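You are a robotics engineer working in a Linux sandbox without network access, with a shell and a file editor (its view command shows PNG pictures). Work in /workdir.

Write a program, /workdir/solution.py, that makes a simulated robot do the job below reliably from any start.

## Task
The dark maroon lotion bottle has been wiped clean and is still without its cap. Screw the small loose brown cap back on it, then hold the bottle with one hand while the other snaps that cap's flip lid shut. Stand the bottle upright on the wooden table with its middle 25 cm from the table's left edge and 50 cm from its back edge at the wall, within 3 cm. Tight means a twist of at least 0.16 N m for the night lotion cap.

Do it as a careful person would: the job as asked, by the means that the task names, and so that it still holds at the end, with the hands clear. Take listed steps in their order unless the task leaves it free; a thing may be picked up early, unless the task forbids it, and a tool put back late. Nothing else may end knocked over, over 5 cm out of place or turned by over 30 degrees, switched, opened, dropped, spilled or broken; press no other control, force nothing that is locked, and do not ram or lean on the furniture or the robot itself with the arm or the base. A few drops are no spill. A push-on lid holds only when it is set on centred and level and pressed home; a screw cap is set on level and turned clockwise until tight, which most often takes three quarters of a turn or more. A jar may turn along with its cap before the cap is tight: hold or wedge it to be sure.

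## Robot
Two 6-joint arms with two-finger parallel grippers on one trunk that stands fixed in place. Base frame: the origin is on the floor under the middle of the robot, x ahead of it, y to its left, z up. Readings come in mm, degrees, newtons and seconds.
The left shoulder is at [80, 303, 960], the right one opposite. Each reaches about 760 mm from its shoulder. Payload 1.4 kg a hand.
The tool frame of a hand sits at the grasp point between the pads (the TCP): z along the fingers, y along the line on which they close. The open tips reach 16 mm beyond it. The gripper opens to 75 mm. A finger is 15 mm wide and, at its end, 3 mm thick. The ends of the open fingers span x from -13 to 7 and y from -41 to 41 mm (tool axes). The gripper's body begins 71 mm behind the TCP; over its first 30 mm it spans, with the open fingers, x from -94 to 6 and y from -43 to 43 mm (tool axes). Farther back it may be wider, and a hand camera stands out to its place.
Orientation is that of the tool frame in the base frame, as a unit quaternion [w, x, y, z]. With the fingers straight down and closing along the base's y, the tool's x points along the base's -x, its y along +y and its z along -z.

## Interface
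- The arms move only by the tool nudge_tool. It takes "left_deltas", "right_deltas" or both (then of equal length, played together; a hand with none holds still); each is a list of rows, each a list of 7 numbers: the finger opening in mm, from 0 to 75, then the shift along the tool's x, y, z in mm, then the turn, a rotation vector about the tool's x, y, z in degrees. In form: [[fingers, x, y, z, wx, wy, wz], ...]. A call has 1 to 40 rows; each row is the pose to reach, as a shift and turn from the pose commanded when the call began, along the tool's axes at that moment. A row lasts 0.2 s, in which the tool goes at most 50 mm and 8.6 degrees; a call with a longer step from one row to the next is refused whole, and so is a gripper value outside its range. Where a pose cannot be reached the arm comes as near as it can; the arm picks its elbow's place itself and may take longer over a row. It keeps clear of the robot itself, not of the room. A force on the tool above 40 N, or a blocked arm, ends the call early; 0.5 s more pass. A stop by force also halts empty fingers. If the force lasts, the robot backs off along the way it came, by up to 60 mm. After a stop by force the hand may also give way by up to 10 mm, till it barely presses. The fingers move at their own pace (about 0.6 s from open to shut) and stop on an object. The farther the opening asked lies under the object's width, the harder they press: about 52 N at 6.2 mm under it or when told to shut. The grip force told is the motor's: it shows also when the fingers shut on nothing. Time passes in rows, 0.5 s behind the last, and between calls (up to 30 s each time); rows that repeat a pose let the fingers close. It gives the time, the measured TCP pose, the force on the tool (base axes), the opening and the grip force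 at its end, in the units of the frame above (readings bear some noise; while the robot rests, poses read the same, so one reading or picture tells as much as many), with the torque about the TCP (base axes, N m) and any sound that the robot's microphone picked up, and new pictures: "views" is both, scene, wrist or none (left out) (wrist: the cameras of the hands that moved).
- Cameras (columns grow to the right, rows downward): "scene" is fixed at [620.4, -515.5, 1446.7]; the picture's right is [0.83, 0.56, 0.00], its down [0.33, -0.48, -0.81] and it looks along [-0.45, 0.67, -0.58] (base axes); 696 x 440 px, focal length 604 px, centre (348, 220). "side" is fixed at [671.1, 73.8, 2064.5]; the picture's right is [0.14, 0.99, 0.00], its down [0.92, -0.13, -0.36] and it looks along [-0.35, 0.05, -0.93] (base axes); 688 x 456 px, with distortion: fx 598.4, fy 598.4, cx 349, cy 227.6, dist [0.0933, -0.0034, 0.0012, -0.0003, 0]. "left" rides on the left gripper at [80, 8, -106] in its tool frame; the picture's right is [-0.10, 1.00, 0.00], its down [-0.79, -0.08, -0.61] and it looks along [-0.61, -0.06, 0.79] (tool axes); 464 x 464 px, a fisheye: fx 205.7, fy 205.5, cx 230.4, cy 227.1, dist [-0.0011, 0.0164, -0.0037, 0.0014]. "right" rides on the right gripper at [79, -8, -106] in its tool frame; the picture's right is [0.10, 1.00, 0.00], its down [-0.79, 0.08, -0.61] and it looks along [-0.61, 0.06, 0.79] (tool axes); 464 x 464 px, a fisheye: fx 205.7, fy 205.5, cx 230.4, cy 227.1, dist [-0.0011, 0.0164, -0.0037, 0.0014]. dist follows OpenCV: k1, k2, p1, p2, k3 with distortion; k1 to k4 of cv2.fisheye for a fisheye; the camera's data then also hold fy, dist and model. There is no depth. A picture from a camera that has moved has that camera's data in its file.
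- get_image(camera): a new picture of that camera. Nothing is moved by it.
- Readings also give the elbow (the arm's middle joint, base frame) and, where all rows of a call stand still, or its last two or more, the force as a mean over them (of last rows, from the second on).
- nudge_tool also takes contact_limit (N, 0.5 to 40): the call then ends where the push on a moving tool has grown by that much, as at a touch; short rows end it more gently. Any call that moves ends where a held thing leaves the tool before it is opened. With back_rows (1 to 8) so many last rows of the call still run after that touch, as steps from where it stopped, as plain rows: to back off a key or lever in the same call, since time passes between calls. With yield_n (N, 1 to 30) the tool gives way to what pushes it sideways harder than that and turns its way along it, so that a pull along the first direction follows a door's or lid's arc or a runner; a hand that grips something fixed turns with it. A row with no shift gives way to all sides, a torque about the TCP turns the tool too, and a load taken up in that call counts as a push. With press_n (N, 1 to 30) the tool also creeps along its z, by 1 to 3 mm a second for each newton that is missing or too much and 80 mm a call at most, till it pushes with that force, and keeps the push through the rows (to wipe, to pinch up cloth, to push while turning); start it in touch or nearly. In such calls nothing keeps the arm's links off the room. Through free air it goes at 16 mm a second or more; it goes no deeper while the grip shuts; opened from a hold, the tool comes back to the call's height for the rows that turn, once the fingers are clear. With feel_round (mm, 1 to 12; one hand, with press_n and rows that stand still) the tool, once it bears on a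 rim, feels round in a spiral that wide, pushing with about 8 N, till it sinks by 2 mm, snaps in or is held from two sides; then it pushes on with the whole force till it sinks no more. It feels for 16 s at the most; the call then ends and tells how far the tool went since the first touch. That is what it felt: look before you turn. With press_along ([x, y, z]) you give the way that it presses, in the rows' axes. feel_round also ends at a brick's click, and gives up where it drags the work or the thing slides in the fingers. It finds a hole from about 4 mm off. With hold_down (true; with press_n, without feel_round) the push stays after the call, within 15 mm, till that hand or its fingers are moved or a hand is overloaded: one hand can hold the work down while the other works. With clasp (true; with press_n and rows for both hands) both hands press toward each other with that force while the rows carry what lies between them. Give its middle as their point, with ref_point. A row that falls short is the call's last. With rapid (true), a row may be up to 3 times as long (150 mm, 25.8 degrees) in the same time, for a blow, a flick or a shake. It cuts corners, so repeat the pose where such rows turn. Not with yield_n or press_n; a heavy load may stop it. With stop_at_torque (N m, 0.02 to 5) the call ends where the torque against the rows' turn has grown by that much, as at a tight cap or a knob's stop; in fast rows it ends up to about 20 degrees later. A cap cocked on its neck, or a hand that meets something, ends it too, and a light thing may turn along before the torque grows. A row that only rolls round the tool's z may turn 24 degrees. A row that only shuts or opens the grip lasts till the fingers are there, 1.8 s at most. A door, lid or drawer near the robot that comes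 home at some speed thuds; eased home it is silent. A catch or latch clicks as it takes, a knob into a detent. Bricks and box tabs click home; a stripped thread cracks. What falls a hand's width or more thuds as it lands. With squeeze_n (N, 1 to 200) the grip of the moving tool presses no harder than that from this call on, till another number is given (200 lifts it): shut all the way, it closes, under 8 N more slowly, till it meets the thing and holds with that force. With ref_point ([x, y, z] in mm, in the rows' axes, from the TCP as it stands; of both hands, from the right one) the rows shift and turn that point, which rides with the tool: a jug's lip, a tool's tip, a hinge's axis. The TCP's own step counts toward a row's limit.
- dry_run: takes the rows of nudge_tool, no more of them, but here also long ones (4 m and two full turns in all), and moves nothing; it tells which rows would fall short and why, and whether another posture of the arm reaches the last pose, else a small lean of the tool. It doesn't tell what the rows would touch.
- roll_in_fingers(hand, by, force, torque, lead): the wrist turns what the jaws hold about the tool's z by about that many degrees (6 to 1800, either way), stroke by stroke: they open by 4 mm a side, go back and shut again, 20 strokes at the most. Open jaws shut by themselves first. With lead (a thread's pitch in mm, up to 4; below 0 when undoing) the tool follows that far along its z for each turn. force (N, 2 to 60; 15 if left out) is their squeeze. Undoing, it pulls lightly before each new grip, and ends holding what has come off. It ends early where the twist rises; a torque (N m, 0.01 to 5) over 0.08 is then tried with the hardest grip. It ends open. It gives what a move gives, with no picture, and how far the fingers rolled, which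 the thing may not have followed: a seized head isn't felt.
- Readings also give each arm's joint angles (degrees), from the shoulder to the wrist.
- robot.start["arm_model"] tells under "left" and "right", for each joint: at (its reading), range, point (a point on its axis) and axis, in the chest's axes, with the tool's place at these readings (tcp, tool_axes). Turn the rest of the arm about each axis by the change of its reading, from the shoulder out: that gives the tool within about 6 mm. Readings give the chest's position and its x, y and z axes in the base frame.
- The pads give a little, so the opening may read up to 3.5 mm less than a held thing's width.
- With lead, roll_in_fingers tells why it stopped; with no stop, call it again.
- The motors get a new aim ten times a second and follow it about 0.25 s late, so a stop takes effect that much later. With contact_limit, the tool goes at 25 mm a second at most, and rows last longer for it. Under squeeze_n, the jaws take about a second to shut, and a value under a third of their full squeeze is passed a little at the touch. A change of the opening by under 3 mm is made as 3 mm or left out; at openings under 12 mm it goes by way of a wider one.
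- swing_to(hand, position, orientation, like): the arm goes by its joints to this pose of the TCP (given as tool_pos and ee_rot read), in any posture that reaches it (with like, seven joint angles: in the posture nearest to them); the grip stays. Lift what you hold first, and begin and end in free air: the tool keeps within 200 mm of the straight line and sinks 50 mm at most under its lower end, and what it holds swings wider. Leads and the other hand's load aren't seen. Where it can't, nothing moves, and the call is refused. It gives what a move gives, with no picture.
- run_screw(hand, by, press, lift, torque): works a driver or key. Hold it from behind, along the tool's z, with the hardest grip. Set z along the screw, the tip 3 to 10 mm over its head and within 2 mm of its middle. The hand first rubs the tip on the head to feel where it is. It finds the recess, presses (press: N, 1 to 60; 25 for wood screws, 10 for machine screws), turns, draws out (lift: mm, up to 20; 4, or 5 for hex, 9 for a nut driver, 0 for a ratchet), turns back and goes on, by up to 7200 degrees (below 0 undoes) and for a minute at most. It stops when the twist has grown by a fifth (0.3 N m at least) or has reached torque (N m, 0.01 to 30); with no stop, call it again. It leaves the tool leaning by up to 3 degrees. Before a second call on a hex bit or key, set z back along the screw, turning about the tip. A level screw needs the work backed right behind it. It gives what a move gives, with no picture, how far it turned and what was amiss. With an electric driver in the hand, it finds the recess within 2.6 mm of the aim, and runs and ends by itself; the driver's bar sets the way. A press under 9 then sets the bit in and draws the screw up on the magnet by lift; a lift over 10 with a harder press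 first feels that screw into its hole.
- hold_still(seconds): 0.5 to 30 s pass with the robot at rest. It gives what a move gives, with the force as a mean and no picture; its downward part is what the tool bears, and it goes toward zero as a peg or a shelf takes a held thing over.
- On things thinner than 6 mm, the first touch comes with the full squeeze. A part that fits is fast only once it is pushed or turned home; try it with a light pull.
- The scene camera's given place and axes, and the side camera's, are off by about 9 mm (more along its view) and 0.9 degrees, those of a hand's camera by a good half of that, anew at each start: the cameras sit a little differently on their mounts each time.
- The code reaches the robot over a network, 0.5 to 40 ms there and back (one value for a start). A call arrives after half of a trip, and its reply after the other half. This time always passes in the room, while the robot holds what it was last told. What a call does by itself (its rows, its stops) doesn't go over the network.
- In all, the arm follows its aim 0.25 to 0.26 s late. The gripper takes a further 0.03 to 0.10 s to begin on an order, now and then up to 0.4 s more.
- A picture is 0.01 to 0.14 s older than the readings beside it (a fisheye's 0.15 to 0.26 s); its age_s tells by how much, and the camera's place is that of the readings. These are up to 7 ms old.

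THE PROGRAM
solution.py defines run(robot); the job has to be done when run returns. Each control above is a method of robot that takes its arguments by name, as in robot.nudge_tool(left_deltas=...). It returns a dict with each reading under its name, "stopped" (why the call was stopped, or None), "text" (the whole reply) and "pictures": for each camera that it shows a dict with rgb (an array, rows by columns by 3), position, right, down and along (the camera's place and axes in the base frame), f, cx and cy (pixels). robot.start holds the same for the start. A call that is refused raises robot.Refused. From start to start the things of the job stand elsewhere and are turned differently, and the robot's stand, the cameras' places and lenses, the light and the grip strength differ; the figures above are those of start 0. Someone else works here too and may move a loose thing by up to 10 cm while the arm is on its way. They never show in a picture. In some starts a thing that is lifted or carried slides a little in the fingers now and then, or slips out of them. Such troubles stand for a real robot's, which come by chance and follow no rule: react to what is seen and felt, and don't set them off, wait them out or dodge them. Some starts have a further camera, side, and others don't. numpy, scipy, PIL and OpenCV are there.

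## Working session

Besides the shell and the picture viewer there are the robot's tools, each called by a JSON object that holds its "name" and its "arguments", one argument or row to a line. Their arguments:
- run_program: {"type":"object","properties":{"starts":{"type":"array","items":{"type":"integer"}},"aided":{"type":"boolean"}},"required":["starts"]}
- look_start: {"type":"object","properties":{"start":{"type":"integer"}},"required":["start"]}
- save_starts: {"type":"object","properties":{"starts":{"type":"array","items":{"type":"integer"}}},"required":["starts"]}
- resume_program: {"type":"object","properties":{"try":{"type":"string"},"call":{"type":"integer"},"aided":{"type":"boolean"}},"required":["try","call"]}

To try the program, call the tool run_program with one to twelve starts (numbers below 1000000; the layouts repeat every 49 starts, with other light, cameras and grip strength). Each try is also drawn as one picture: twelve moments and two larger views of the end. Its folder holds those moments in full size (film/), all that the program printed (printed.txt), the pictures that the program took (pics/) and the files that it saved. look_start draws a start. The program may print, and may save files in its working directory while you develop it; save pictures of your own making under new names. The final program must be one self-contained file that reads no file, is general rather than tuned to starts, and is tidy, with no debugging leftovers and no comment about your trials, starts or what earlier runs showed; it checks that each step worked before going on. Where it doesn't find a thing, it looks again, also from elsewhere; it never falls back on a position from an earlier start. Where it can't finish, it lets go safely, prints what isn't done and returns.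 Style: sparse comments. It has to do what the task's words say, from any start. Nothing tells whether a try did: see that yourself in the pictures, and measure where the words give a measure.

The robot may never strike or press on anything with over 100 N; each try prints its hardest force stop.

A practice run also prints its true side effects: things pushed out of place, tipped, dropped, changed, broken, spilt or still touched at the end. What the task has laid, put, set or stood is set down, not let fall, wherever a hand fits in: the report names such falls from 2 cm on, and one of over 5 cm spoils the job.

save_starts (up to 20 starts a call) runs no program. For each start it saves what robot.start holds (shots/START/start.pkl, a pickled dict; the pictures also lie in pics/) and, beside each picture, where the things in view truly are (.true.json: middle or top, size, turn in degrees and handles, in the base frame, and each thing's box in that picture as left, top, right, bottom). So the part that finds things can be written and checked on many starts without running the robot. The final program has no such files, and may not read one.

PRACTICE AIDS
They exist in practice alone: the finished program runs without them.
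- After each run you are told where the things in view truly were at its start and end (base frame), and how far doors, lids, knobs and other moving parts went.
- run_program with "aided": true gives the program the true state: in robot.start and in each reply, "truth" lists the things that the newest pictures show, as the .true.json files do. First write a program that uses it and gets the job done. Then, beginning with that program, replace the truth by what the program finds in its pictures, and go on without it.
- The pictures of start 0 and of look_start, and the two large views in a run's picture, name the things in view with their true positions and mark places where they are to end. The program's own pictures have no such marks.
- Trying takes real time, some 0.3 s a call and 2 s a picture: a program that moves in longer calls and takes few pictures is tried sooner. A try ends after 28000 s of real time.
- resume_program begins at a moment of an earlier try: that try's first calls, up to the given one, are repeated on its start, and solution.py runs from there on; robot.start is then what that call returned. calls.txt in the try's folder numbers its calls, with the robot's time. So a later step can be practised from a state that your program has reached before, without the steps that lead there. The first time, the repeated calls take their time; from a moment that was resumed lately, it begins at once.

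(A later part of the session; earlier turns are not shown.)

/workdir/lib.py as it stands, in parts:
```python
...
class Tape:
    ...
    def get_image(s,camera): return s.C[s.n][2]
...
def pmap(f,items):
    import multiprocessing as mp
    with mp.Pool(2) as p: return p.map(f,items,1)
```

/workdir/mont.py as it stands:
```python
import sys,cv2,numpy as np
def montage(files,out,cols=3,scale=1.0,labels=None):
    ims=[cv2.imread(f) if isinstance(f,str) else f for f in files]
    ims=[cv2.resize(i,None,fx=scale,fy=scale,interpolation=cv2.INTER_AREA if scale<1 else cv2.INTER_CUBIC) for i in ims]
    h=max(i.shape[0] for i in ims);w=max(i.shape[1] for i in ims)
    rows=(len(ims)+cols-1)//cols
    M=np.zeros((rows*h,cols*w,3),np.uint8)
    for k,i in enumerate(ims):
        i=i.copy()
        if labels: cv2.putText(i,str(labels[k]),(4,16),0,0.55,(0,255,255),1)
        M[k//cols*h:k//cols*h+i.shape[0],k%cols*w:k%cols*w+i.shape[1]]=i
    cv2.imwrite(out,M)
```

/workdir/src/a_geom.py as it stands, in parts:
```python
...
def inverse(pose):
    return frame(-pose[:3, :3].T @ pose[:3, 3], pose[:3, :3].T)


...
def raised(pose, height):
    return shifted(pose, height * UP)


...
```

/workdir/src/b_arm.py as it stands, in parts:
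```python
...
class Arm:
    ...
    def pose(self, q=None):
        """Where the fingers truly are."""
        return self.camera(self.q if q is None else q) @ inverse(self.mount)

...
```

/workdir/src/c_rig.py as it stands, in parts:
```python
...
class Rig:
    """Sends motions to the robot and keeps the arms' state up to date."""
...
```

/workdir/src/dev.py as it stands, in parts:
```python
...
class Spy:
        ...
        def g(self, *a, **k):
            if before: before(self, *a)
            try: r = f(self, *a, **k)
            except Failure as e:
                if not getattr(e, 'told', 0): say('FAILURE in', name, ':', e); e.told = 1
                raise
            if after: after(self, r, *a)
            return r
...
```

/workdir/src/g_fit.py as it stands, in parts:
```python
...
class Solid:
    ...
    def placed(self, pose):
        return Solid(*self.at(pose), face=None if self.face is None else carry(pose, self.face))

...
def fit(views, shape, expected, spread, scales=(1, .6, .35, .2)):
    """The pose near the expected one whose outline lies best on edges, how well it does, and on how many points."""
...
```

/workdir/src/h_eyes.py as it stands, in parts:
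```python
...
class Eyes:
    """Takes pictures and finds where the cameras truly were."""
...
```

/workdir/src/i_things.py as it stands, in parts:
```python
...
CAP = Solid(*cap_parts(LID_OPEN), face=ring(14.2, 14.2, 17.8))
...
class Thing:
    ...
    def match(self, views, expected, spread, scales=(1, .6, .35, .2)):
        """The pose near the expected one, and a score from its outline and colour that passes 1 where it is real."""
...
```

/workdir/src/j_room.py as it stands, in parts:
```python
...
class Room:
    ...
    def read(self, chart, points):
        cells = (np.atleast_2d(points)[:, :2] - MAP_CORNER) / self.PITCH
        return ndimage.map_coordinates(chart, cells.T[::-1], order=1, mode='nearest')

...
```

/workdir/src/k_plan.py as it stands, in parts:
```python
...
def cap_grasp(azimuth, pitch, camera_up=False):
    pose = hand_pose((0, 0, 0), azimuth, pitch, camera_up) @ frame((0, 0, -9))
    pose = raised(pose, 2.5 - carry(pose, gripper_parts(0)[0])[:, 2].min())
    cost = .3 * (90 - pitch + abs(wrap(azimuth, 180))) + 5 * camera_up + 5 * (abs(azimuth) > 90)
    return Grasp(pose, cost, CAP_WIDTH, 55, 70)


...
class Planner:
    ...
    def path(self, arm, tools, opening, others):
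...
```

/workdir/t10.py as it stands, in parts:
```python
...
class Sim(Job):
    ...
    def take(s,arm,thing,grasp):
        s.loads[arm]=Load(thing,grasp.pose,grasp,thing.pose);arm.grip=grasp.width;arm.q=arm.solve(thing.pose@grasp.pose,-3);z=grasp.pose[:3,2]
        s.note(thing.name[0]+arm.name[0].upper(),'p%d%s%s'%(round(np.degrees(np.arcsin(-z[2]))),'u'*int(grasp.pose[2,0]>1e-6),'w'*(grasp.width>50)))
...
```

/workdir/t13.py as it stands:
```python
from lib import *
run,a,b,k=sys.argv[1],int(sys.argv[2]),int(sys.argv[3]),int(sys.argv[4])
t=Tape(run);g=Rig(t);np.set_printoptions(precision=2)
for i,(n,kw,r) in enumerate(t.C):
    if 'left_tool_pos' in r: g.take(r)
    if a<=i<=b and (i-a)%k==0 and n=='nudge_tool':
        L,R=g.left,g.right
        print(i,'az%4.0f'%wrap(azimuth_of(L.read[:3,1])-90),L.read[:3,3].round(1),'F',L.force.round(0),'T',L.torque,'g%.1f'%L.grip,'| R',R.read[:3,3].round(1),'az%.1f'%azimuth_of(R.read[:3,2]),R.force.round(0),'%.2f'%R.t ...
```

```bash
cd /workdir && export OMP_NUM_THREADS=1 OPENBLAS_NUM_THREADS=1; grep -v "spot\|look" runs/022_start107/log.txt | sed -n '1,200p' | cut -c1-260 | tail -45; python3 t13.py 022_start107 167 209 3
```

```text
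[50 78] let_go
[56 87] hold_bottle
[56 87] take right bottle az0 p32 w34
[71 104]    inspect [ 0.4 -0.4 -0.   0.2  0.4 -0. ] g 34.30 (371.5 -94.3 750.0 y32 t0.5) T(376 -97 750 y-149 t0)
[71 104]    grip 34.30 vs plan [ 1.6 -0.4  0.5  0.2  0.1 -2.4]
[71 104] bring right (405.0 100.0 750.0 y-20 t0.0)
[77 111]    inspect [-0.3 -0.1 17.6 -0.3 -2.3  0. ] g 33.70 (401.7 103.3 751.3 y-20 t2.1) T(410 98 750 y158 t1)
[79 113] let_go
[85 123] take right bottle az0 p21u w34
[97 140]    inspect [ 0.4  0.6 -0.4  0.2  0.9 -0. ] g 35.00 (405.2 100.7 750.5 y-22 t0.9) T(411 98 750 y158 t0)
[97 140]    grip 35.00 vs plan [-0.9  0.5 -1.1  0.1  0.9  0.4]
[97 140] take left cap az0 p90 w28
[109 151]    inspect [-0.2  0.2 -0.9 -0.   0.3  0.5] g 29.60 (449.5 232.0 750.9 y-30 t0.3) T(457 228 750 y-29 t2)
[109 151]    grip 29.60 vs plan [-0.6  0.1  0.6  0.5  0.1  1.7]
[112 156] centre_cap
[114 158]    inspect [ 0.1  0.2 -0.1 -0.3  0.3 -0.4] g 29.60 (453.1 186.8 902.9 y55 t0.8) T(460 184 901 y56 t2)
[117 160]    neck 1.33 (405.1 104.7 750.4 y-22 t0.0) T(411 99 750 y158 t0) cap (405.2 101.2 902.5 y55 t0.3) T(411 98 901 y56 t2)
[119 162]    inspect [ 0.2  0.1 -0.2 -0.1 -1.  -0.2] g 29.60 (404.9 101.1 903.0 y56 t0.9) T(411 98 901 y56 t2)
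[122 164]    neck 1.23 (405.5 103.6 750.3 y-23 t0.0) T(411 99 750 y158 t0) cap (404.8 103.7 884.4 y55 t0.2) T(411 101 883 y55 t1)
[133 176] stroke None turn 52 h -6.81 g 29.60 6 4 6 5 9 8 8 7 10 4
[135 177]    inspect [ 0.1  0.1  0.3 -0.1  0.2 -0.1] g 29.60 (404.3 101.6 873.2 y3 t0.7) T(411 99 874 y3 t0)
[135 177] seated -7.14 F [-3.4  3.7  3.7] (404.3 101.6 873.2 y3 t0.7)
[158 198] stroke None turn 182 h -6.75 g 29.60 8 11 7 7 8 9 8 6 6 7 8 2 10 11 6 4 11 7 9 8 12 7 6
[161 202] regrip
[164 208]    sight cap 1.40 (403.8 102.5 873.9 y-120 t0.0) T(410 100 873 y-126 t1)
[167 212]    sight cap 1.60 (402.2 100.9 875.2 y-121 t0.0) T(410 100 873 y-126 t1)
[197 240] stroke 74 turn 256 h -11.09 g 29.20 0 10 11 16 20 30 30 29 34 34 37 32 36 35 30 35 32 39 41 39 36 38 41 36 36 33 27 32 40
[200 244] regrip
[203 246]    sight cap 1.44 (400.8 103.7 869.1 y164 t0.0) T(410 99 872 y163 t0)
[206 249]    sight cap 1.66 (402.6 103.8 868.8 y165 t0.0) T(410 99 872 y163 t0)
[209 252] stroke 4 turn 260 h -13.97 g 30.60 31 63
[212 256] shut_lid
[212 256] hold_bottle
[215 258]    sight cap 1.52 (403.8 104.0 866.2 y161 t0.0) T(411 98 872 y162 t0)
[224 279]    | heard: click
[225 280] carry_to_goal
[226 283] let_go
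[232 296] take left bottle az0 p45 w34
[247 312]    inspect [ 0.1  0.4  0.8 -0.4  0.2  0.5] g 34.30 (405.3 100.9 749.5 y-23 t0.4) T(411 98 750 y158 t0)
[247 312]    grip 34.30 vs plan [-0.2  0.4  1.7 -0.4  0.   1.2]
[247 312] bring left (595.8 107.7 750.0 y-23 t0.0)
[253 318]    inspect [-0.6 -0.  -0.   0.  -0.3  0.1] g 34.30 (593.7 110.2 769.6 y-23 t0.9) T(599 104 769 y157 t1)
[255 321] let_go
[261 330] withdraw
[261 330] withdraw
170 az  57 [409.8  91.8 888.6] F [-3.  2.  3.] T [0.13 0.17 0.1 ] g29.2 | R [407.9 103.1 828. ] az-22.1 [-1. -2.  1.] -0.02
173 az  41 [409.7  91.1 888.1] F [-5.  2.  1.] T [0.19 0.1  0.2 ] g29.2 | R [408.1 103.  827.9] az-22.1 [ 0. -1.  2.] -0.20
176 az  31 [409.3  91.2 887.7] F [-5.  2.  2.] T [0.28 0.06 0.29] g29.2 | R [408.1 103.  827.9] az-22.1 [-0. -1.  2.] -0.28
179 az  25 [409.1  91.5 887.6] F [-2.  2.  4.] T [0.19 0.06 0.37] g29.2 | R [408.1 103.  827.9] az-22.1 [ 0. -1. -0.] -0.35
182 az  20 [408.7  91.3 887.3] F [-5.  2.  3.] T [0.28 0.16 0.35] g29.2 | R [408.  102.9 827.9] az-22.2 [ 1. -1.  1.] -0.26
185 az  14 [408.3  91.2 887.4] F [-4.  3.  2.] T [0.23 0.14 0.32] g29.2 | R [408.  102.9 827.9] az-22.2 [-0. -0.  1.] -0.32
188 az   7 [408.4  91.1 887.2] F [-4.  3.  2.] T [0.13 0.12 0.39] g29.2 | R [408.  102.7 827.9] az-22.2 [ 0. -0.  2.] -0.30
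191 az   1 [408.   91.  887.2] F [-5.  3.  2.] T [0.25 0.08 0.41] g29.2 | R [408.  102.7 827.9] az-22.2 [-0. -0.  1.] -0.34
194 az  -5 [407.9  91.2 886.9] F [-8.  4.  1.] T [ 0.21 -0.17  0.33] g29.2 | R [408.  102.7 827.9] az-22.2 [ 1. -1.  1.] -0.28
197 az -10 [407.9  91.2 886.9] F [-2.  1.  2.] T [0.15 0.04 0.4 ] g29.2 | R [408.  102.6 827.9] az-22.2 [-0.  0.  1.] -0.32
200 az -10 [407.2  92.6 922.2] F [ 0.  0. -2.] T [ 0.02 -0.06  0.  ] g60.5 | R [408.  102.6 827.9] az-22.2 [-1. -1.  1.] 0.00
209 az -16 [404.4  92.2 883.5] F [-5.  1.  2.] T [0.11 0.04 0.63] g30.6 | R [408.1 102.5 827.8] az-22.2 [ 0. -1.  1.] -0.49
```

```bash
cd /workdir && for s in 108 142 111 125; do echo == $s; grep "stroke\|sight cap\|seated\|FAIL" runs/022_start$s/log.txt | cut -c1-240; done
```

```text
== 108
[142 178] stroke None turn 52 h -4.98 g 29.60 7 10 7 7 8 10 5 5 8 7
[144 179] seated -5.34 F [-4.1  3.3  4.5] (391.0 98.9 874.4 y3 t0.8)
[167 200] stroke None turn 182 h -5.75 g 29.60 5 12 7 11 6 4 12 7 7 5 6 9 6 4 9 7 10 6 8 9 7 5 3
[173 211]    sight cap 1.48 (390.7 99.9 874.5 y-119 t0.0) T(399 105 873 y-125 t1)
[176 214]    sight cap 1.60 (389.5 98.6 875.6 y-119 t0.0) T(399 105 873 y-125 t1)
[213 249] stroke 184 turn 366 h -9.15 g 29.20 10 7 7 7 12 6 8 10 8 11 7 10 6 8 9 4 8 7 11 10 10 7 8 8 7 8 10 17 19 28 29 35 36 35 33 56
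[219 259]    sight cap 0.04 (382.7 94.1 871.9 y174 t0.0) T(387 113 872 y57 t5)
[219 259] FAILURE in regrip : the cap has turned
[225 271]    sight cap 0.42 (387.3 109.3 871.7 y-176 t0.0) T(389 112 871 y57 t5)
[228 275]    sight cap 1.82 (390.8 108.7 871.1 y180 t0.0) T(389 112 871 y56 t5)
[233 280] stroke 8 turn 374 h -9.20 g 28.50 24 36 47 62
[239 285]    sight cap 1.54 (392.8 104.1 870.6 y176 t0.0) T(393 108 871 y56 t3)
== 142
[76 110] FAILURE in bring : the right arm was stopped: stopped in row 8 (right hand): the held thing left the tool; the commanded pose is now the measured one
[168 224] stroke None turn 58 h -5.61 g 29.50 3 10 10 10 6 9 10 10 11 7 7
[170 226] seated -5.99 F [-1.4  2.1  7.1] (393.7 88.8 874.3 y-3 t0.7)
[193 247] stroke None turn 188 h -6.71 g 29.50 7 8 8 4 7 8 5 11 5 7 7 8 8 8 9 9 12 9 6 8 11 9 11
[199 258]    sight cap 1.44 (394.8 88.8 874.0 y-129 t0.0) T(398 90 873 y-132 t0)
[202 260]    sight cap 1.83 (393.9 87.1 874.9 y-132 t0.0) T(398 90 873 y-132 t0)
[237 293] stroke None turn 364 h -9.21 g 29.30 5 10 9 5 9 13 9 9 8 9 4 9 11 8 11 8 7 5 8 9 7 6 6 8 9 11 18 25 24 32 36 33 33 42
[243 304]    sight cap 0.01 (386.1 79.4 872.0 y136 t0.0) T(388 96 871 y55 t4)
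[243 304] FAILURE in regrip : the cap has turned
[249 317]    sight cap 0.41 (394.4 90.6 873.6 y137 t0.0) T(390 96 871 y55 t3)
[252 321]    sight cap 1.32 (396.2 87.4 874.1 y133 t0.0) T(390 95 871 y55 t3)
[256 325] stroke 6 turn 370 h -8.97 g 28.30 16 46 66
[262 331]    sight cap 1.41 (393.6 87.8 871.6 y135 t0.0) T(391 95 871 y55 t3)
== 111
[168 219] stroke None turn 52 h -6.17 g 29.40 7 1 4 10 10 10 11 10 12 8
[170 220] seated -6.93 F [-4.4  3.4  4.4] (405.0 98.9 872.8 y4 t0.4)
[193 241] stroke None turn 182 h -7.44 g 29.40 10 11 10 9 10 7 12 7 9 12 8 8 11 7 7 5 8 6 4 8 5 6 10
[199 252]    sight cap 1.22 (404.5 100.2 872.7 y-122 t0.0) T(405 102 873 y-126 t0)
[202 255]    sight cap 1.29 (403.5 99.5 873.1 y-123 t0.0) T(405 102 873 y-126 t0)
[237 288] stroke None turn 366 h -9.57 g 29.40 10 11 12 10 5 10 8 8 11 13 4 13 8 8 14 9 10 11 9 10 6 11 7 7 4 9 6 13 16 22 31 38 36 33
[243 299]    sight cap 1.35 (404.3 100.4 871.1 y53 t0.0) T(405 102 871 y52 t1)
[246 302]    sight cap 1.57 (403.4 99.8 872.0 y53 t0.0) T(405 102 871 y52 t1)
[251 307] stroke 8 turn 374 h -10.94 g 29.40 21 37 32 58
[257 312]    sight cap 1.37 (405.5 99.6 869.6 y48 t0.0) T(406 101 871 y48 t0)
== 125
[138 181] stroke None turn 52 h -5.19 g 29.40 2 2 7 7 6 7 3 6 2 9
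[140 182] seated -5.27 F [-4.   2.9  4.2] (401.8 99.9 874.3 y3 t0.9)
[163 204] stroke None turn 182 h -6.02 g 29.40 4 7 9 7 8 9 6 9 5 5 8 4 9 3 4 5 7 7 7 7 10 5 9
[169 214]    sight cap 1.65 (402.3 101.8 874.0 y-122 t0.0) T(413 100 873 y-126 t0)
[172 217]    sight cap 1.79 (401.2 100.9 875.0 y-124 t0.0) T(413 100 873 y-126 t0)
[209 252] stroke None turn 366 h -11.00 g 29.40 11 6 6 9 6 5 8 8 6 8 8 6 7 10 5 12 5 8 4 10 4 6 7 6 11 8 6 13 14 28 29 31 33 29 35 39
[215 262]    sight cap 1.73 (403.8 103.0 870.0 y53 t0.0) T(414 100 871 y52 t0)
[218 265]    sight cap 1.83 (402.6 101.7 872.2 y53 t0.0) T(414 100 871 y52 t0)
[222 269] stroke 6 turn 372 h -11.10 g 29.60 29 48 57
[228 275]    sight cap 1.67 (404.0 102.2 869.9 y52 t0.0) T(414 100 871 y51 t0)
```

```bash
cd /workdir && export OMP_NUM_THREADS=1 OPENBLAS_NUM_THREADS=1; for r in 021_start100 021_start102 021_start103 022_start103; do echo == $r; grep "stroke\|sight cap\|seated\|FAIL" runs/$r/log.txt | cut -c1-260; done; python3 t13.py 022_start107 156 172 1; ls runs/022_start107 runs/022_start107/film | head -40
```

```text
== 021_start100
[136 169] stroke False 55:0.09/-5.8 45:0.08/-6.0 35:0.10/-6.0 25:0.13/-6.1 15:0.05/-6.1 5:0.10/-6.2 4:0.08/-6.2
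[138 170] seated -6.57 F [2.8 0.3 8.9] (389.6 103.2 873.5 y5 t1.5)
[152 186] stroke False 5:0.09/-6.6 -5:0.02/-5.8 -15:0.09/-6.0 -25:0.03/-6.2 -35:0.06/-6.2 -45:0.09/-6.5 -55:0.11/-6.5 -65:0.10/-6.4 -75:0.10/-6.6 -85:0.09/-6.9 -95:0.04/-7.1 -105:0.07/-7.0 -115:0.10/-7.2 -125:0.10/-6.9 -125:0.05/-7.3
[158 197]    sight cap 1.10 (389.9 100.9 873.0 y-123 t0.0) T(382 105 873 y-125 t1)
[161 200]    sight cap 1.49 (389.7 104.1 873.2 y-124 t0.0) T(382 105 873 y-125 t1)
[183 224] stroke False -123:0.01/-8.1 -132:0.21/-8.3 -142:0.22/-8.4 -152:0.21/-8.5 -162:0.22/-8.4 -172:0.24/-8.4 178:0.18/-8.3 168:0.23/-8.3 158:0.22/-8.6 148:0.17/-8.2 138:0.29/-8.4 128:0.25/-7.9 118:0.26/-7.6 108:0.22/-7.7 98:0.22/-7.7 88:0.23/-7.7 79:0.28/-
[189 235]    sight cap 1.56 (389.7 103.8 872.1 y58 t0.0) T(382 104 871 y57 t1)
[192 238]    sight cap 1.73 (389.6 103.6 872.2 y58 t0.0) T(382 104 871 y57 t1)
[194 241] stroke True 58:0.01/-8.3 52:0.75/-8.2
[200 246]    sight cap 1.56 (391.1 102.8 871.7 y53 t0.0) T(384 103 871 y53 t0)
== 021_start102
[153 188] stroke False 55:0.03/-5.5 45:0.07/-5.7 35:0.10/-5.8 25:0.09/-6.2 15:0.09/-6.1 6:0.10/-5.9
[155 189] seated -6.06 F [-4.   2.4  4.3] (390.0 93.2 874.1 y6 t0.3)
[169 204] stroke False 6:0.08/-6.1 -4:0.08/-6.0 -14:0.03/-6.6 -24:0.03/-6.7 -34:0.05/-6.8 -44:0.09/-6.8 -54:0.06/-6.9 -64:0.12/-6.8 -74:0.09/-6.9 -84:0.07/-6.5 -94:0.06/-6.5 -103:0.08/-7.3 -114:0.05/-6.8 -124:0.09/-6.5 -124:0.06/-7.2
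[175 215]    sight cap 1.16 (391.8 92.8 873.1 y-117 t0.0) T(390 93 873 y-124 t0)
[178 218]    sight cap 1.39 (391.1 92.8 873.1 y-120 t0.0) T(391 93 873 y-124 t0)
[216 257] stroke True -117:0.00/-8.7 -127:0.09/-9.2 -136:0.09/-9.2 -146:0.17/-9.3 -156:0.19/-9.3 -165:0.25/-9.3 -175:0.27/-9.3 175:0.32/-9.3 173:0.37/-9.3 169:0.26/-9.4 160:0.31/-9.2 156:0.31/-9.3 153:0.37/-9.4 150:0.34/-9.4 148:0.40/-9.4 144:0.37/-9.4 141:0.2
[222 262]    sight cap 0.00 (391.1 92.8 871.3 y66 t0.0) T(390 93 872 y59 t1)
[224 264] FAILURE in shut_lid : the cap is not seen as it was left on the neck
[231 277]    sight cap 1.50 (390.1 92.7 872.6 y59 t0.0) T(390 93 872 y59 t1)
== 021_start103
[59 87] FAILURE in close_in : the right hand cannot reach its aim
[64 99] FAILURE in take : the bottle is no longer in sight
[75 122] FAILURE in take : the bottle is no longer in sight
[86 142] FAILURE in take : the bottle is no longer in sight
[97 161] FAILURE in take : the bottle is no longer in sight
[108 184] FAILURE in take : the bottle is no longer in sight
== 022_start103
[130 176] stroke None turn 52 h -6.80 g 29.40 9 9 6 9 7 6 6 9 9 5
[132 177] seated -7.10 F [-4.5  2.5  5.2] (395.6 89.6 873.3 y3 t0.5)
[155 199] stroke None turn 182 h -8.11 g 29.40 4 8 10 7 8 8 8 11 11 6 7 6 7 6 9 12 6 10 7 12 9 6 9
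[161 210]    sight cap 1.30 (396.0 88.6 872.7 y-122 t0.0) T(389 89 873 y-127 t0)
[164 213]    sight cap 1.64 (394.5 86.9 874.2 y-125 t0.0) T(390 89 873 y-127 t0)
[226 272] stroke 170 turn 352 h -11.37 g 29.40 3 12 10 8 9 10 16 14 14 22 20 19 19 24 25 24 27 28 33 29 31 30 31 29 26 24 32 35 32 30 26 30 28 26 29 27 28 23 26 27 26 27 23 28 29 31 31 29 28 33 30 29 28 35 34 40 34 40 40 42 44
[232 282]    sight cap 1.30 (397.1 89.1 869.4 y67 t0.0) T(390 89 872 y66 t0)
[235 285]    sight cap 1.54 (396.8 88.9 870.5 y66 t0.0) T(390 89 872 y66 t0)
[244 294] stroke 16 turn 368 h -12.09 g 29.40 23 31 33 36 35 38 38 55
[250 300]    sight cap 1.39 (398.1 88.3 868.9 y54 t0.0) T(391 88 871 y53 t0)
156 az-112 [409.5  94.3 889.1] F [ 2. -3.  8.] T [0.1  0.31 0.12] g29.6 | R [408.3 102.8 828. ] az-22.1 [-1.  3. -1.] -0.03
157 az-118 [408.5  94.1 890.2] F [ 4. -2.  6.] T [0.07 0.37 0.07] g29.6 | R [407.9 103.  828. ] az-22.0 [-1. -1.  1.] -0.03
158 az-124 [409.9  95.1 889.7] F [ 4. -4.  9.] T [0.02 0.34 0.06] g29.6 | R [408.1 103.  827.9] az-22.0 [-0. -1.  0.] 0.00
159 az-124 [409.4  94.7 890.5] F [-1.  1.  0.] T [-0.02  0.01 -0.04] g29.6 | R [408.1 103.  827.9] az-22.2 [-0. -2.  2.] -0.02
160 az-124 [409.4  94.7 890.5] F [0. 0. 0.] T [-0.01  0.03  0.03] g60.5 | R [408.1 103.  828. ] az-22.2 [ 0. -1.  1.] 0.00
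161 az-124 [409.6  94.9 925.4] F [ 1.  1. -2.] T [-0.02 -0.04  0.02] g60.5 | R [408.1 103.  828. ] az-22.2 [ 0. -2.  1.] 0.02
162 az  55 [412.9  93.5 925.3] F [ 2. -2. -1.] T [-0.01 -0.01 -0.06] g60.5 | R [408.1 103.  828. ] az-22.2 [-1. -1.  1.] 0.02
165 az  61 [410.9  91.8 892.4] F [-0.  1.  2.] T [-0.01  0.02 -0.07] g60.5 | R [408.1 103.  828. ] az-22.1 [ 0. -1.  1.] 0.00
168 az  61 [410.6  92.2 889.2] F [-2.  2.  0.] T [-0.07 -0.01  0.  ] g29.2 | R [408.  103.1 828. ] az-22.1 [ 0. -1.  1.] 0.01
169 az  59 [410.2  91.3 888.7] F [2. 1. 6.] T [0.19 0.24 0.  ] g29.2 | R [408.  103.1 827.9] az-22.1 [-0. -1.  1.] -0.01
170 az  57 [409.8  91.8 888.6] F [-3.  2.  3.] T [0.13 0.17 0.1 ] g29.2 | R [407.9 103.1 828. ] az-22.1 [-1. -2.  1.] -0.02
171 az  52 [409.9  91.7 888.5] F [-4.  3.  2.] T [-0.01  0.03  0.11] g29.2 | R [407.9 103.1 828. ] az-22.1 [-0. -1.  1.] -0.06
172 az  46 [409.9  91.5 888.3] F [-4.  2.  2.] T [0.22 0.18 0.16] g29.2 | R [408.  103.1 827.9] az-22.1 [ 1.  0. -0.] -0.09
runs/022_start107:
calls.pkl
calls.txt
film
film.png
log.txt
pics
printed.txt
solution.py

runs/022_start107/film:
00_0s.png
01_18s.png
02_41s.png
03_74s.png
04_92s.png
05_109s.png
06_137s.png
07_164s.png
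08_193s.png
09_231s.png
10_286s.png
11_330s.png
```

```bash
cd /workdir && export OMP_NUM_THREADS=1 OPENBLAS_NUM_THREADS=1; sed -i "s/ and n=='nudge_tool':/ and 'left_tool_pos' in r:/; s/print(i,'az/print(i,n[:5],'t%.1f'%r['t'],'az/" t13.py; python3 t13.py 022_start107 161 170 1;  python3 t13.py 022_start107 198 209 1; echo; python3 t13.py 022_start125 166 175 1; echo;  python3 t13.py 022_start111 196 205 1; echo; python3 t13.py 022_start103 158 167 1
```

```text
161 nudge t201.5 az-124 [409.6  94.9 925.4] F [ 1.  1. -2.] T [-0.02 -0.04  0.02] g60.5 | R [408.1 103.  828. ] az-22.2 [ 0. -2.  1.] 0.02
162 nudge t207.5 az  55 [412.9  93.5 925.3] F [ 2. -2. -1.] T [-0.01 -0.01 -0.06] g60.5 | R [408.1 103.  828. ] az-22.2 [-1. -1.  1.] 0.02
163 hold_ t208.5 az  55 [412.9  93.5 925.4] F [ 2. -1.  1.] T [ 0.02  0.   -0.01] g60.5 | R [408.1 103.  828. ] az-22.1 [ 0. -1.  2.] 0.01
165 nudge t210.7 az  61 [410.9  91.8 892.4] F [-0.  1.  2.] T [-0.01  0.02 -0.07] g60.5 | R [408.1 103.  828. ] az-22.1 [ 0. -1.  1.] 0.00
166 hold_ t211.7 az  61 [410.8  91.8 892.3] F [-1.  2.  2.] T [ 0.02  0.07 -0.06] g60.5 | R [408.1 103.  828. ] az-22.1 [ 0. -1.  2.] 0.00
168 nudge t213.4 az  61 [410.6  92.2 889.2] F [-2.  2.  0.] T [-0.07 -0.01  0.  ] g29.2 | R [408.  103.1 828. ] az-22.1 [ 0. -1.  1.] 0.01
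169 nudge t214.3 az  59 [410.2  91.3 888.7] F [2. 1. 6.] T [0.19 0.24 0.  ] g29.2 | R [408.  103.1 827.9] az-22.1 [-0. -1.  1.] -0.01
170 nudge t215.3 az  57 [409.8  91.8 888.6] F [-3.  2.  3.] T [0.13 0.17 0.1 ] g29.2 | R [407.9 103.1 828. ] az-22.1 [-1. -2.  1.] -0.02
198 nudge t241.1 az -10 [408.   91.9 887.5] F [ 0. -0.  1.] T [0.09 0.01 0.04] g29.2 | R [408.  102.6 827.9] az-22.2 [-0.  0.  1.] -0.08
199 nudge t242.4 az -10 [407.8  91.6 887.9] F [-0. -0.  0.] T [ 0.01  0.   -0.02] g60.5 | R [408.  102.6 827.9] az-22.2 [-0. -0.  1.] 0.00
200 nudge t243.7 az -10 [407.2  92.6 922.2] F [ 0.  0. -2.] T [ 0.02 -0.06  0.  ] g60.5 | R [408.  102.6 827.9] az-22.2 [-1. -1.  1.] 0.00
201 nudge t244.6 az -10 [407.2  91.3 918.5] F [1. 1. 2.] T [ 0.03 -0.02  0.07] g60.5 | R [408.  102.6 827.9] az-22.2 [-0. -0.  1.] 0.04
202 hold_ t245.7 az -10 [407.1  91.3 918.5] F [ 2. -0.  2.] T [0.05 0.04 0.02] g60.5 | R [408.  102.6 827.9] az-22.2 [-1. -1.  1.] 0.01
204 nudge t247.8 az -15 [405.   92.2 886. ] F [ 0. -0.  2.] T [0.02 0.05 0.05] g60.5 | R [408.  102.6 827.9] az-22.2 [-0. -0.  2.] 0.00
205 hold_ t248.8 az -15 [404.9  92.2 885.9] F [0. 0. 2.] T [0.06 0.01 0.04] g60.5 | R [408.  102.6 827.9] az-22.2 [-1. -1.  1.] 0.02
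207 nudge t250.7 az -15 [403.9  92.8 884.1] F [-3.  2.  0.] T [-0.04 -0.07  0.04] g30.6 | R [408.  102.6 827.9] az-22.2 [-0.  0.  1.] 0.01
208 nudge t251.6 az -15 [405.2  92.6 883.8] F [ 2. -2.  3.] T [0.13 0.08 0.31] g30.6 | R [408.1 102.5 827.8] az-22.3 [-1.  0.  1.] -0.22
209 nudge t252.5 az -16 [404.4  92.2 883.5] F [-5.  1.  2.] T [0.11 0.04 0.63] g30.6 | R [408.1 102.5 827.8] az-22.2 [ 0. -1.  1.] -0.49

166 nudge t207.1 az-125 [409.9  88.6 926.6] F [ 0.  0. -1.] T [ 0.01 -0.02 -0.02] g59.5 | R [409.9 104.8 824.5] az-20.4 [ 0. -3.  2.] 0.00
167 nudge t213.0 az  55 [412.8  89.2 930.3] F [ 3. -2.  0.] T [ 0.03  0.02 -0.04] g59.5 | R [409.9 104.9 824.5] az-20.4 [ 0. -2.  1.] 0.04
168 hold_ t214.0 az  55 [412.8  89.3 930.4] F [ 5. -2.  1.] T [ 0.    0.06 -0.03] g59.5 | R [409.9 104.9 824.5] az-20.4 [ 0. -3.  1.] 0.00
170 nudge t216.2 az  59 [412.2  91.1 896.7] F [0. 0. 2.] T [ 0.02  0.01 -0.02] g59.5 | R [409.9 104.9 824.5] az-20.4 [-0. -2.  2.] 0.02
171 hold_ t217.2 az  59 [412.2  91.2 896.6] F [ 0. -1.  2.] T [-0.02  0.   -0.04] g59.5 | R [409.9 104.9 824.5] az-20.4 [-1. -2.  2.] 0.02
173 nudge t218.7 az  59 [412.3  90.8 894.6] F [-1.  0.  1.] T [ 0.03  0.01 -0.07] g29.4 | R [409.8 104.9 824.5] az-20.4 [ 0. -2.  2.] 0.02
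174 nudge t219.6 az  58 [411.2  88.6 894.1] F [ 4. -1.  5.] T [0.26 0.31 0.11] g29.4 | R [409.8 104.9 824.5] az-20.4 [ 0. -2.  1.] -0.01
175 nudge t220.5 az  56 [410.6  89.5 893.7] F [-2.  1.  3.] T [0.14 0.23 0.06] g29.4 | R [409.7 105.  824.5] az-20.4 [ 0. -3.  2.] -0.06

196 nudge t244.9 az-129 [407.2  96.7 926. ] F [ 0. -0. -2.] T [-0.02 -0.04  0.04] g60.5 | R [411.3  96.7 818.9] az-20.4 [-0. -2.  3.] 0.02
197 nudge t250.8 az  51 [404.3  98.3 922.8] F [-1. -0. -1.] T [-0.01 -0.03 -0.02] g60.5 | R [411.3  96.7 819. ] az-20.4 [-0. -2.  2.] 0.03
198 hold_ t251.8 az  51 [404.3  98.2 922.9] F [ 0. -1. -1.] T [ 0.   -0.02 -0.08] g60.5 | R [411.3  96.7 818.9] az-20.4 [-0. -1.  2.] -0.03
200 nudge t253.8 az  54 [403.8  95.6 889.9] F [1. 0. 1.] T [-0.01  0.05 -0.01] g60.5 | R [411.3  96.7 819. ] az-20.4 [-1. -2.  2.] 0.04
201 hold_ t254.8 az  54 [403.8  95.6 889.9] F [-1.  0.  1.] T [ 0.04  0.04 -0.01] g60.5 | R [411.3  96.7 818.9] az-20.4 [-0. -2.  2.] 0.01
203 nudge t256.6 az  55 [403.7  95.8 889.7] F [ 3. -0.  4.] T [ 0.07  0.05 -0.04] g29.4 | R [411.4  96.6 818.9] az-20.6 [-0. -2.  2.] 0.01
204 nudge t257.6 az  53 [403.5  95.8 889.5] F [ 2. -1.  6.] T [0.32 0.18 0.1 ] g29.4 | R [411.4  96.7 818.9] az-20.6 [-0. -1.  2.] -0.02
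205 nudge t258.5 az  51 [403.3  95.9 889.5] F [-4.  2.  2.] T [0.01 0.08 0.11] g29.4 | R [411.3  96.7 818.9] az-20.5 [-0. -2.  3.] -0.03

158 nudge t202.3 az-128 [390.1  94.2 922.6] F [ 0.  0. -2.] T [-0.02  0.   -0.03] g59.5 | R [398.6  88.8 827.7] az-26.1 [-0.  0.  1.] -0.02
159 nudge t208.5 az  55 [388.3  90.7 924.9] F [ 2. -2.  1.] T [ 0.01  0.04 -0.05] g59.5 | R [398.6  88.8 827.7] az-26.1 [ 1.  2. -0.] 0.01
160 hold_ t209.5 az  55 [388.3  90.7 924.9] F [ 3. -3.  1.] T [ 0.02 -0.03 -0.01] g59.5 | R [398.6  88.8 827.7] az-26.1 [0. 1. 1.] 0.01
162 nudge t211.6 az  59 [389.4  89.3 891.3] F [-1. -0.  1.] T [-0.01  0.06 -0.03] g59.5 | R [398.6  88.8 827.7] az-26.1 [-1.  1.  0.] 0.01
163 hold_ t212.7 az  59 [389.4  89.4 891.3] F [0. 0. 2.] T [-0.03  0.04  0.04] g59.5 | R [398.6  88.8 827.7] az-26.1 [-0.  1. -0.] 0.01
165 nudge t214.4 az  59 [388.9  89.2 888. ] F [ 1. -0.  0.] T [ 0.06  0.1  -0.01] g29.4 | R [398.5  88.9 827.7] az-26.0 [-1.  2.  1.] 0.00
166 nudge t215.4 az  57 [388.2  88.8 888. ] F [ 4. -1.  4.] T [0.24 0.18 0.03] g29.4 | R [398.4  88.9 827.7] az-26.2 [-0.  1.  1.] -0.07
167 nudge t216.3 az  55 [387.7  89.2 887.8] F [ 0. -1.  5.] T [0.22 0.08 0.12] g29.4 | R [398.3  89.  827.8] az-26.0 [-1.  1.  1.] -0.07
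```

```bash
cd /workdir && export OMP_NUM_THREADS=1 OPENBLAS_NUM_THREADS=1; ls runs | tr '\n' ' '; cat > t19.py <<'E'
from lib import *
import re
def one(run):
    out=[]
    L=open('runs/%s/log.txt'%run).read().split('\n')
    t=Tape(run);g=Rig(t);e=Eyes(g)
    # mounts from the survey
    n0=int(re.match(r'\[(\d+)',[l for l in L if ' map ' in l][0]).group(1))
    for t.n,(name,k,r) in enumerate(t.C[:n0+1]):
        if 'left_tool_pos' in r: g.take(r)
        if name=='get_image' and k['camera']=='left': e.take('left')
    e.keys=[1]
    prev=None
    for l in L:
        m=re.match(r'\[(\d+)',l)
        if not m: continue
        n=int(m.group(1))
        if 'sight cap' in l: prev=n
        if 'stroke' in l and prev:
            t.n=prev;g.take(t.C[prev-1][2]);v=e.take('left');v.free=v.unmasked;A=g.left
            tool=A.pose();v.pose=A.mount
            best=None
            for az in (0,180):
                for dz in (-3,0,3):
                    held=raised(cap_grasp(az,90).pose,3+dz)
                    p,q,_=fit([v],CAP.placed(inverse(held)),np.eye(4),np.array([3,3,4,1,1,5.]))
                    if best is None or q>best[0]: best=q,held@inverse(p),p,held
            h=best[1][2,3]-16
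            z0=t.C[prev-1][2]['left_tool_pos'][2];z1=t.C[prev+1][2]['left_tool_pos'][2];z2=t.C[n][2]['left_tool_pos'][2]
            tw=[int(x) for x in l.split(' g ')[1].split()[1:]] if ' g ' in l else [round(100*float(x.split(':')[1].split('/')[0])) for x in l.split()[4:]]
            out.append('%s %d q%.2f tip above foot: open %.1f closed %.1f end %.1f | g %.1f | %s'%(run,n,best[0],h,h+z1-z0,h+z2-z0,t.C[n][2]['left_grip_width'],tw[::max(1,len(tw)//14)]))
            prev=None
    return out
runs=[os.path.basename(p) for a in sys.argv[1:] for p in sorted(glob.glob('runs/%s*'%a)) if os.path.exists(p+'/log.txt') and 'stroke' in open(p+'/log.txt').read()]
for o in pmap(one,runs): print('\n'.join(o))
E
python3 t19.py 021 022
```

```text
004_start21 005_start44 006_start44 007_start44 007_start56 007_start7 007_start93 008_start13 008_start44 009_start13 009_start44 010_start6 011_start44 012_start44 013_start6 014_start6 015_start6 016_start6 017_start6 018_start0 018_start13 018_start3 018_start44 018_start57 018_start7 018_start76 018_start83 019_start6 019_start7 020_start6 021_start100 021_start101 021_start102 021_start103 021_start106 021_start107 021_start108 021_start7 022_start103 022_start106 022_start107 022_start108 022_start111 022_start125 022_start132 022_start142 021_start100 183 q0.58 tip above foot: open -4.1 closed -3.6 end -3.8 | g 29.6 | [1, 21, 22, 21, 22, 24, 18, 23, 22, 17, 29, 25, 26, 22, 22, 23, 28, 40, 46, 46, 50, 54]
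021_start100 194 q0.49 tip above foot: open -0.8 closed 0.3 end 0.7 | g 29.6 | [1, 75]
021_start101 214 q0.41 tip above foot: open -3.6 closed -4.0 end -5.4 | g 29.3 | [0, 9, 7, 10, 21, 19, 20, 24, 25, 25, 26, 27, 25, 24, 23, 29, 38, 40, 47, 54, 54, 58, 61, 61, 72]
021_start102 216 q0.52 tip above foot: open -3.8 closed -3.6 end -4.3 | g 29.2 | [0, 9, 19, 27, 37, 31, 37, 40, 27, 33, 33, 33, 37, 38, 40, 42, 56, 65, 67]
021_start107 198 q0.54 tip above foot: open -4.7 closed -3.4 end -3.5 | g 29.2 | [2, 12, 25, 41, 37, 36, 40, 31, 44, 26, 31, 40, 39, 40, 45, 45, 43, 45, 58]
021_start108 181 q0.49 tip above foot: open -3.7 closed -3.1 end -3.0 | g 29.2 | [6, 10, 9, 11, 16, 15, 18, 17, 17, 20, 18, 22, 18, 24, 25, 21, 29, 43, 47, 52, 48, 54, 65, 70]
021_start7 180 q0.52 tip above foot: open -3.1 closed -3.4 end -2.5 | g 29.2 | [3, 8, 2, 10, 10, 12, 12, 5, 11, 13, 16, 20, 18, 21, 21, 21, 32, 35, 36, 42, 40, 48, 48, 59, 70]
022_start103 226 q0.55 tip above foot: open 0.4 closed -2.9 end -5.4 | g 29.4 | [3, 9, 14, 19, 27, 31, 26, 32, 28, 28, 26, 29, 28, 28, 34, 44]
022_start103 244 q0.47 tip above foot: open 2.8 closed 2.3 end 2.2 | g 29.4 | [23, 31, 33, 36, 35, 38, 38, 55]
022_start107 197 q0.51 tip above foot: open 0.1 closed -3.0 end -5.3 | g 29.2 | [0, 11, 20, 30, 34, 37, 36, 30, 32, 41, 36, 41, 36, 27, 40]
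022_start107 209 q0.56 tip above foot: open -1.6 closed -3.4 end -4.0 | g 30.6 | [31, 63]
022_start108 213 q0.53 tip above foot: open -0.5 closed -1.2 end -2.7 | g 29.2 | [10, 7, 12, 8, 8, 7, 6, 9, 8, 11, 10, 8, 7, 10, 19, 29, 36, 33]
022_start108 233 q0.56 tip above foot: open 6.8 closed 7.2 end 6.9 | g 28.5 | [24, 36, 47, 62]
022_start111 237 q0.42 tip above foot: open 5.8 closed 5.6 end 7.3 | g 29.4 | [10, 12, 5, 8, 11, 4, 8, 14, 10, 9, 6, 7, 4, 6, 16, 31, 36]
022_start111 251 q0.48 tip above foot: open 1.6 closed 1.7 end 1.4 | g 29.4 | [21, 37, 32, 58]
022_start125 209 q0.60 tip above foot: open -0.2 closed -2.2 end -6.1 | g 29.4 | [11, 6, 6, 8, 6, 8, 7, 5, 5, 4, 4, 7, 11, 6, 14, 29, 33, 35]
022_start125 222 q0.57 tip above foot: open 0.3 closed 0.1 end -0.3 | g 29.6 | [29, 48, 57]
022_start142 237 q0.59 tip above foot: open -0.2 closed -0.3 end -2.6 | g 29.3 | [5, 9, 9, 9, 8, 4, 11, 11, 7, 8, 7, 6, 9, 18, 24, 36, 33]
022_start142 256 q0.48 tip above foot: open -1.7 closed -2.5 end -2.9 | g 28.3 | [16, 46, 66]
```

```bash
cd /workdir && cat > solution.py <<'E'
def run(robot):
    for c in ('right','left','scene'):
        robot.get_image(camera=c)
E
sed -n '168,180p' runs/022_start107/calls.txt | cut -c1-150
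```

```text
168 213.4 s nudge_tool
169 214.3 s nudge_tool
170 215.3 s nudge_tool
171 216.2 s nudge_tool
172 217.1 s nudge_tool
173 218.0 s nudge_tool
174 218.9 s nudge_tool
175 219.9 s nudge_tool
176 220.8 s nudge_tool
177 221.7 s nudge_tool
178 222.6 s nudge_tool
179 223.6 s nudge_tool
180 224.5 s nudge_tool
```

{"name": "resume_program", "arguments": {
  "try": "022_start107",
  "call": 180,
  "aided": true
}}

```text
start 107: the program ran to its end; ended at 225 s after 3 calls; force stops 0; side effects: lotion labelled is still touched; lotion labelled/cap is still touched; picture: runs/023_start107/film.png
truly, at the start (base frame, mm): night lotion bottle middle [377.0, -98.0, 815.0], turned -148.0 degrees; night lotion flip lid middle [360.0, 0.0, 783.0], turned to 100.0 degrees (shut 0.0, open 150.0); wooden table top [597.0, -280.0, 750.0], turned -90.0 degrees; night lotion cap middle [339.0, 0.0, 759.0], turned -90.0 degrees
truly, at the end (base frame, mm): night lotion bottle middle [411.0, 99.0, 815.0], turned 158.0 degrees; night lotion flip lid middle [390.0, 93.0, 906.0], turned to 100.2 degrees (shut 0.0, open 150.0); wooden table top [597.0, -280.0, 750.0], turned -90.0 degrees; night lotion cap middle [411.0, 99.0, 882.0], turned 106.0 degrees; elbow rub flip lid middle [790.0, 21.0, 893.0], turned to -0.0 degrees (shut 0.0, open 150.0); elbow rub cap middle [790.0, 21.0, 880.0], turned -94.0 degrees; elbow rub bottle middle [790.0, 21.0, 815.0], turned -94.0 degrees; hand lotion flip lid middle [805.0, -59.0, 880.0], turned to -0.0 degrees (shut 0.0, open 150.0); hand lotion cap middle [805.0, -59.0, 868.0], turned -90.0 degrees; hand lotion bottle middle [805.0, -59.0, 809.0], turned -90.0 degrees
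truly, parts that move: night lotion flip lid turns from 0 (shut) to 150 (open) degrees: 100 at the start, 100 to 100.2 on the way, 100.2 at the end; elbow rub flip lid turns from 0 (shut) to 150 (open) degrees: -0 at the start, -0 to -0 on the way, -0 at the end; hand lotion flip lid turns from 0 (shut) to 150 (open) degrees: -0 at the start, -0 to -0 on the way, -0 at the end; foot talc flip lid turns from 0 (shut) to 150 (open) degrees: -0 at the start, -0 to -0 on the way, -0 at the end
```

```bash
cd /workdir && ls runs/023_start107/pics; python3 -c "
from lib import *
import glob
ims=[]
for c,box_ in (('right',(130,60,330,260)),('left',(130,180,330,380))):
    f=sorted(glob.glob('runs/023_start107/pics/*%s.png'%c))[-1]
    im=cv2.imread(f); im=(255*(im/255.)**.55).astype('uint8')
    ims.append(cv2.resize(im,None,fx=1.8,fy=1.8,interpolation=cv2.INTER_CUBIC))
cv2.imwrite('v/a.png',np.hstack(ims))"
```

```text
210_right.json
210_right.png
211_left.json
211_left.png
212_scene.json
212_scene.png
```

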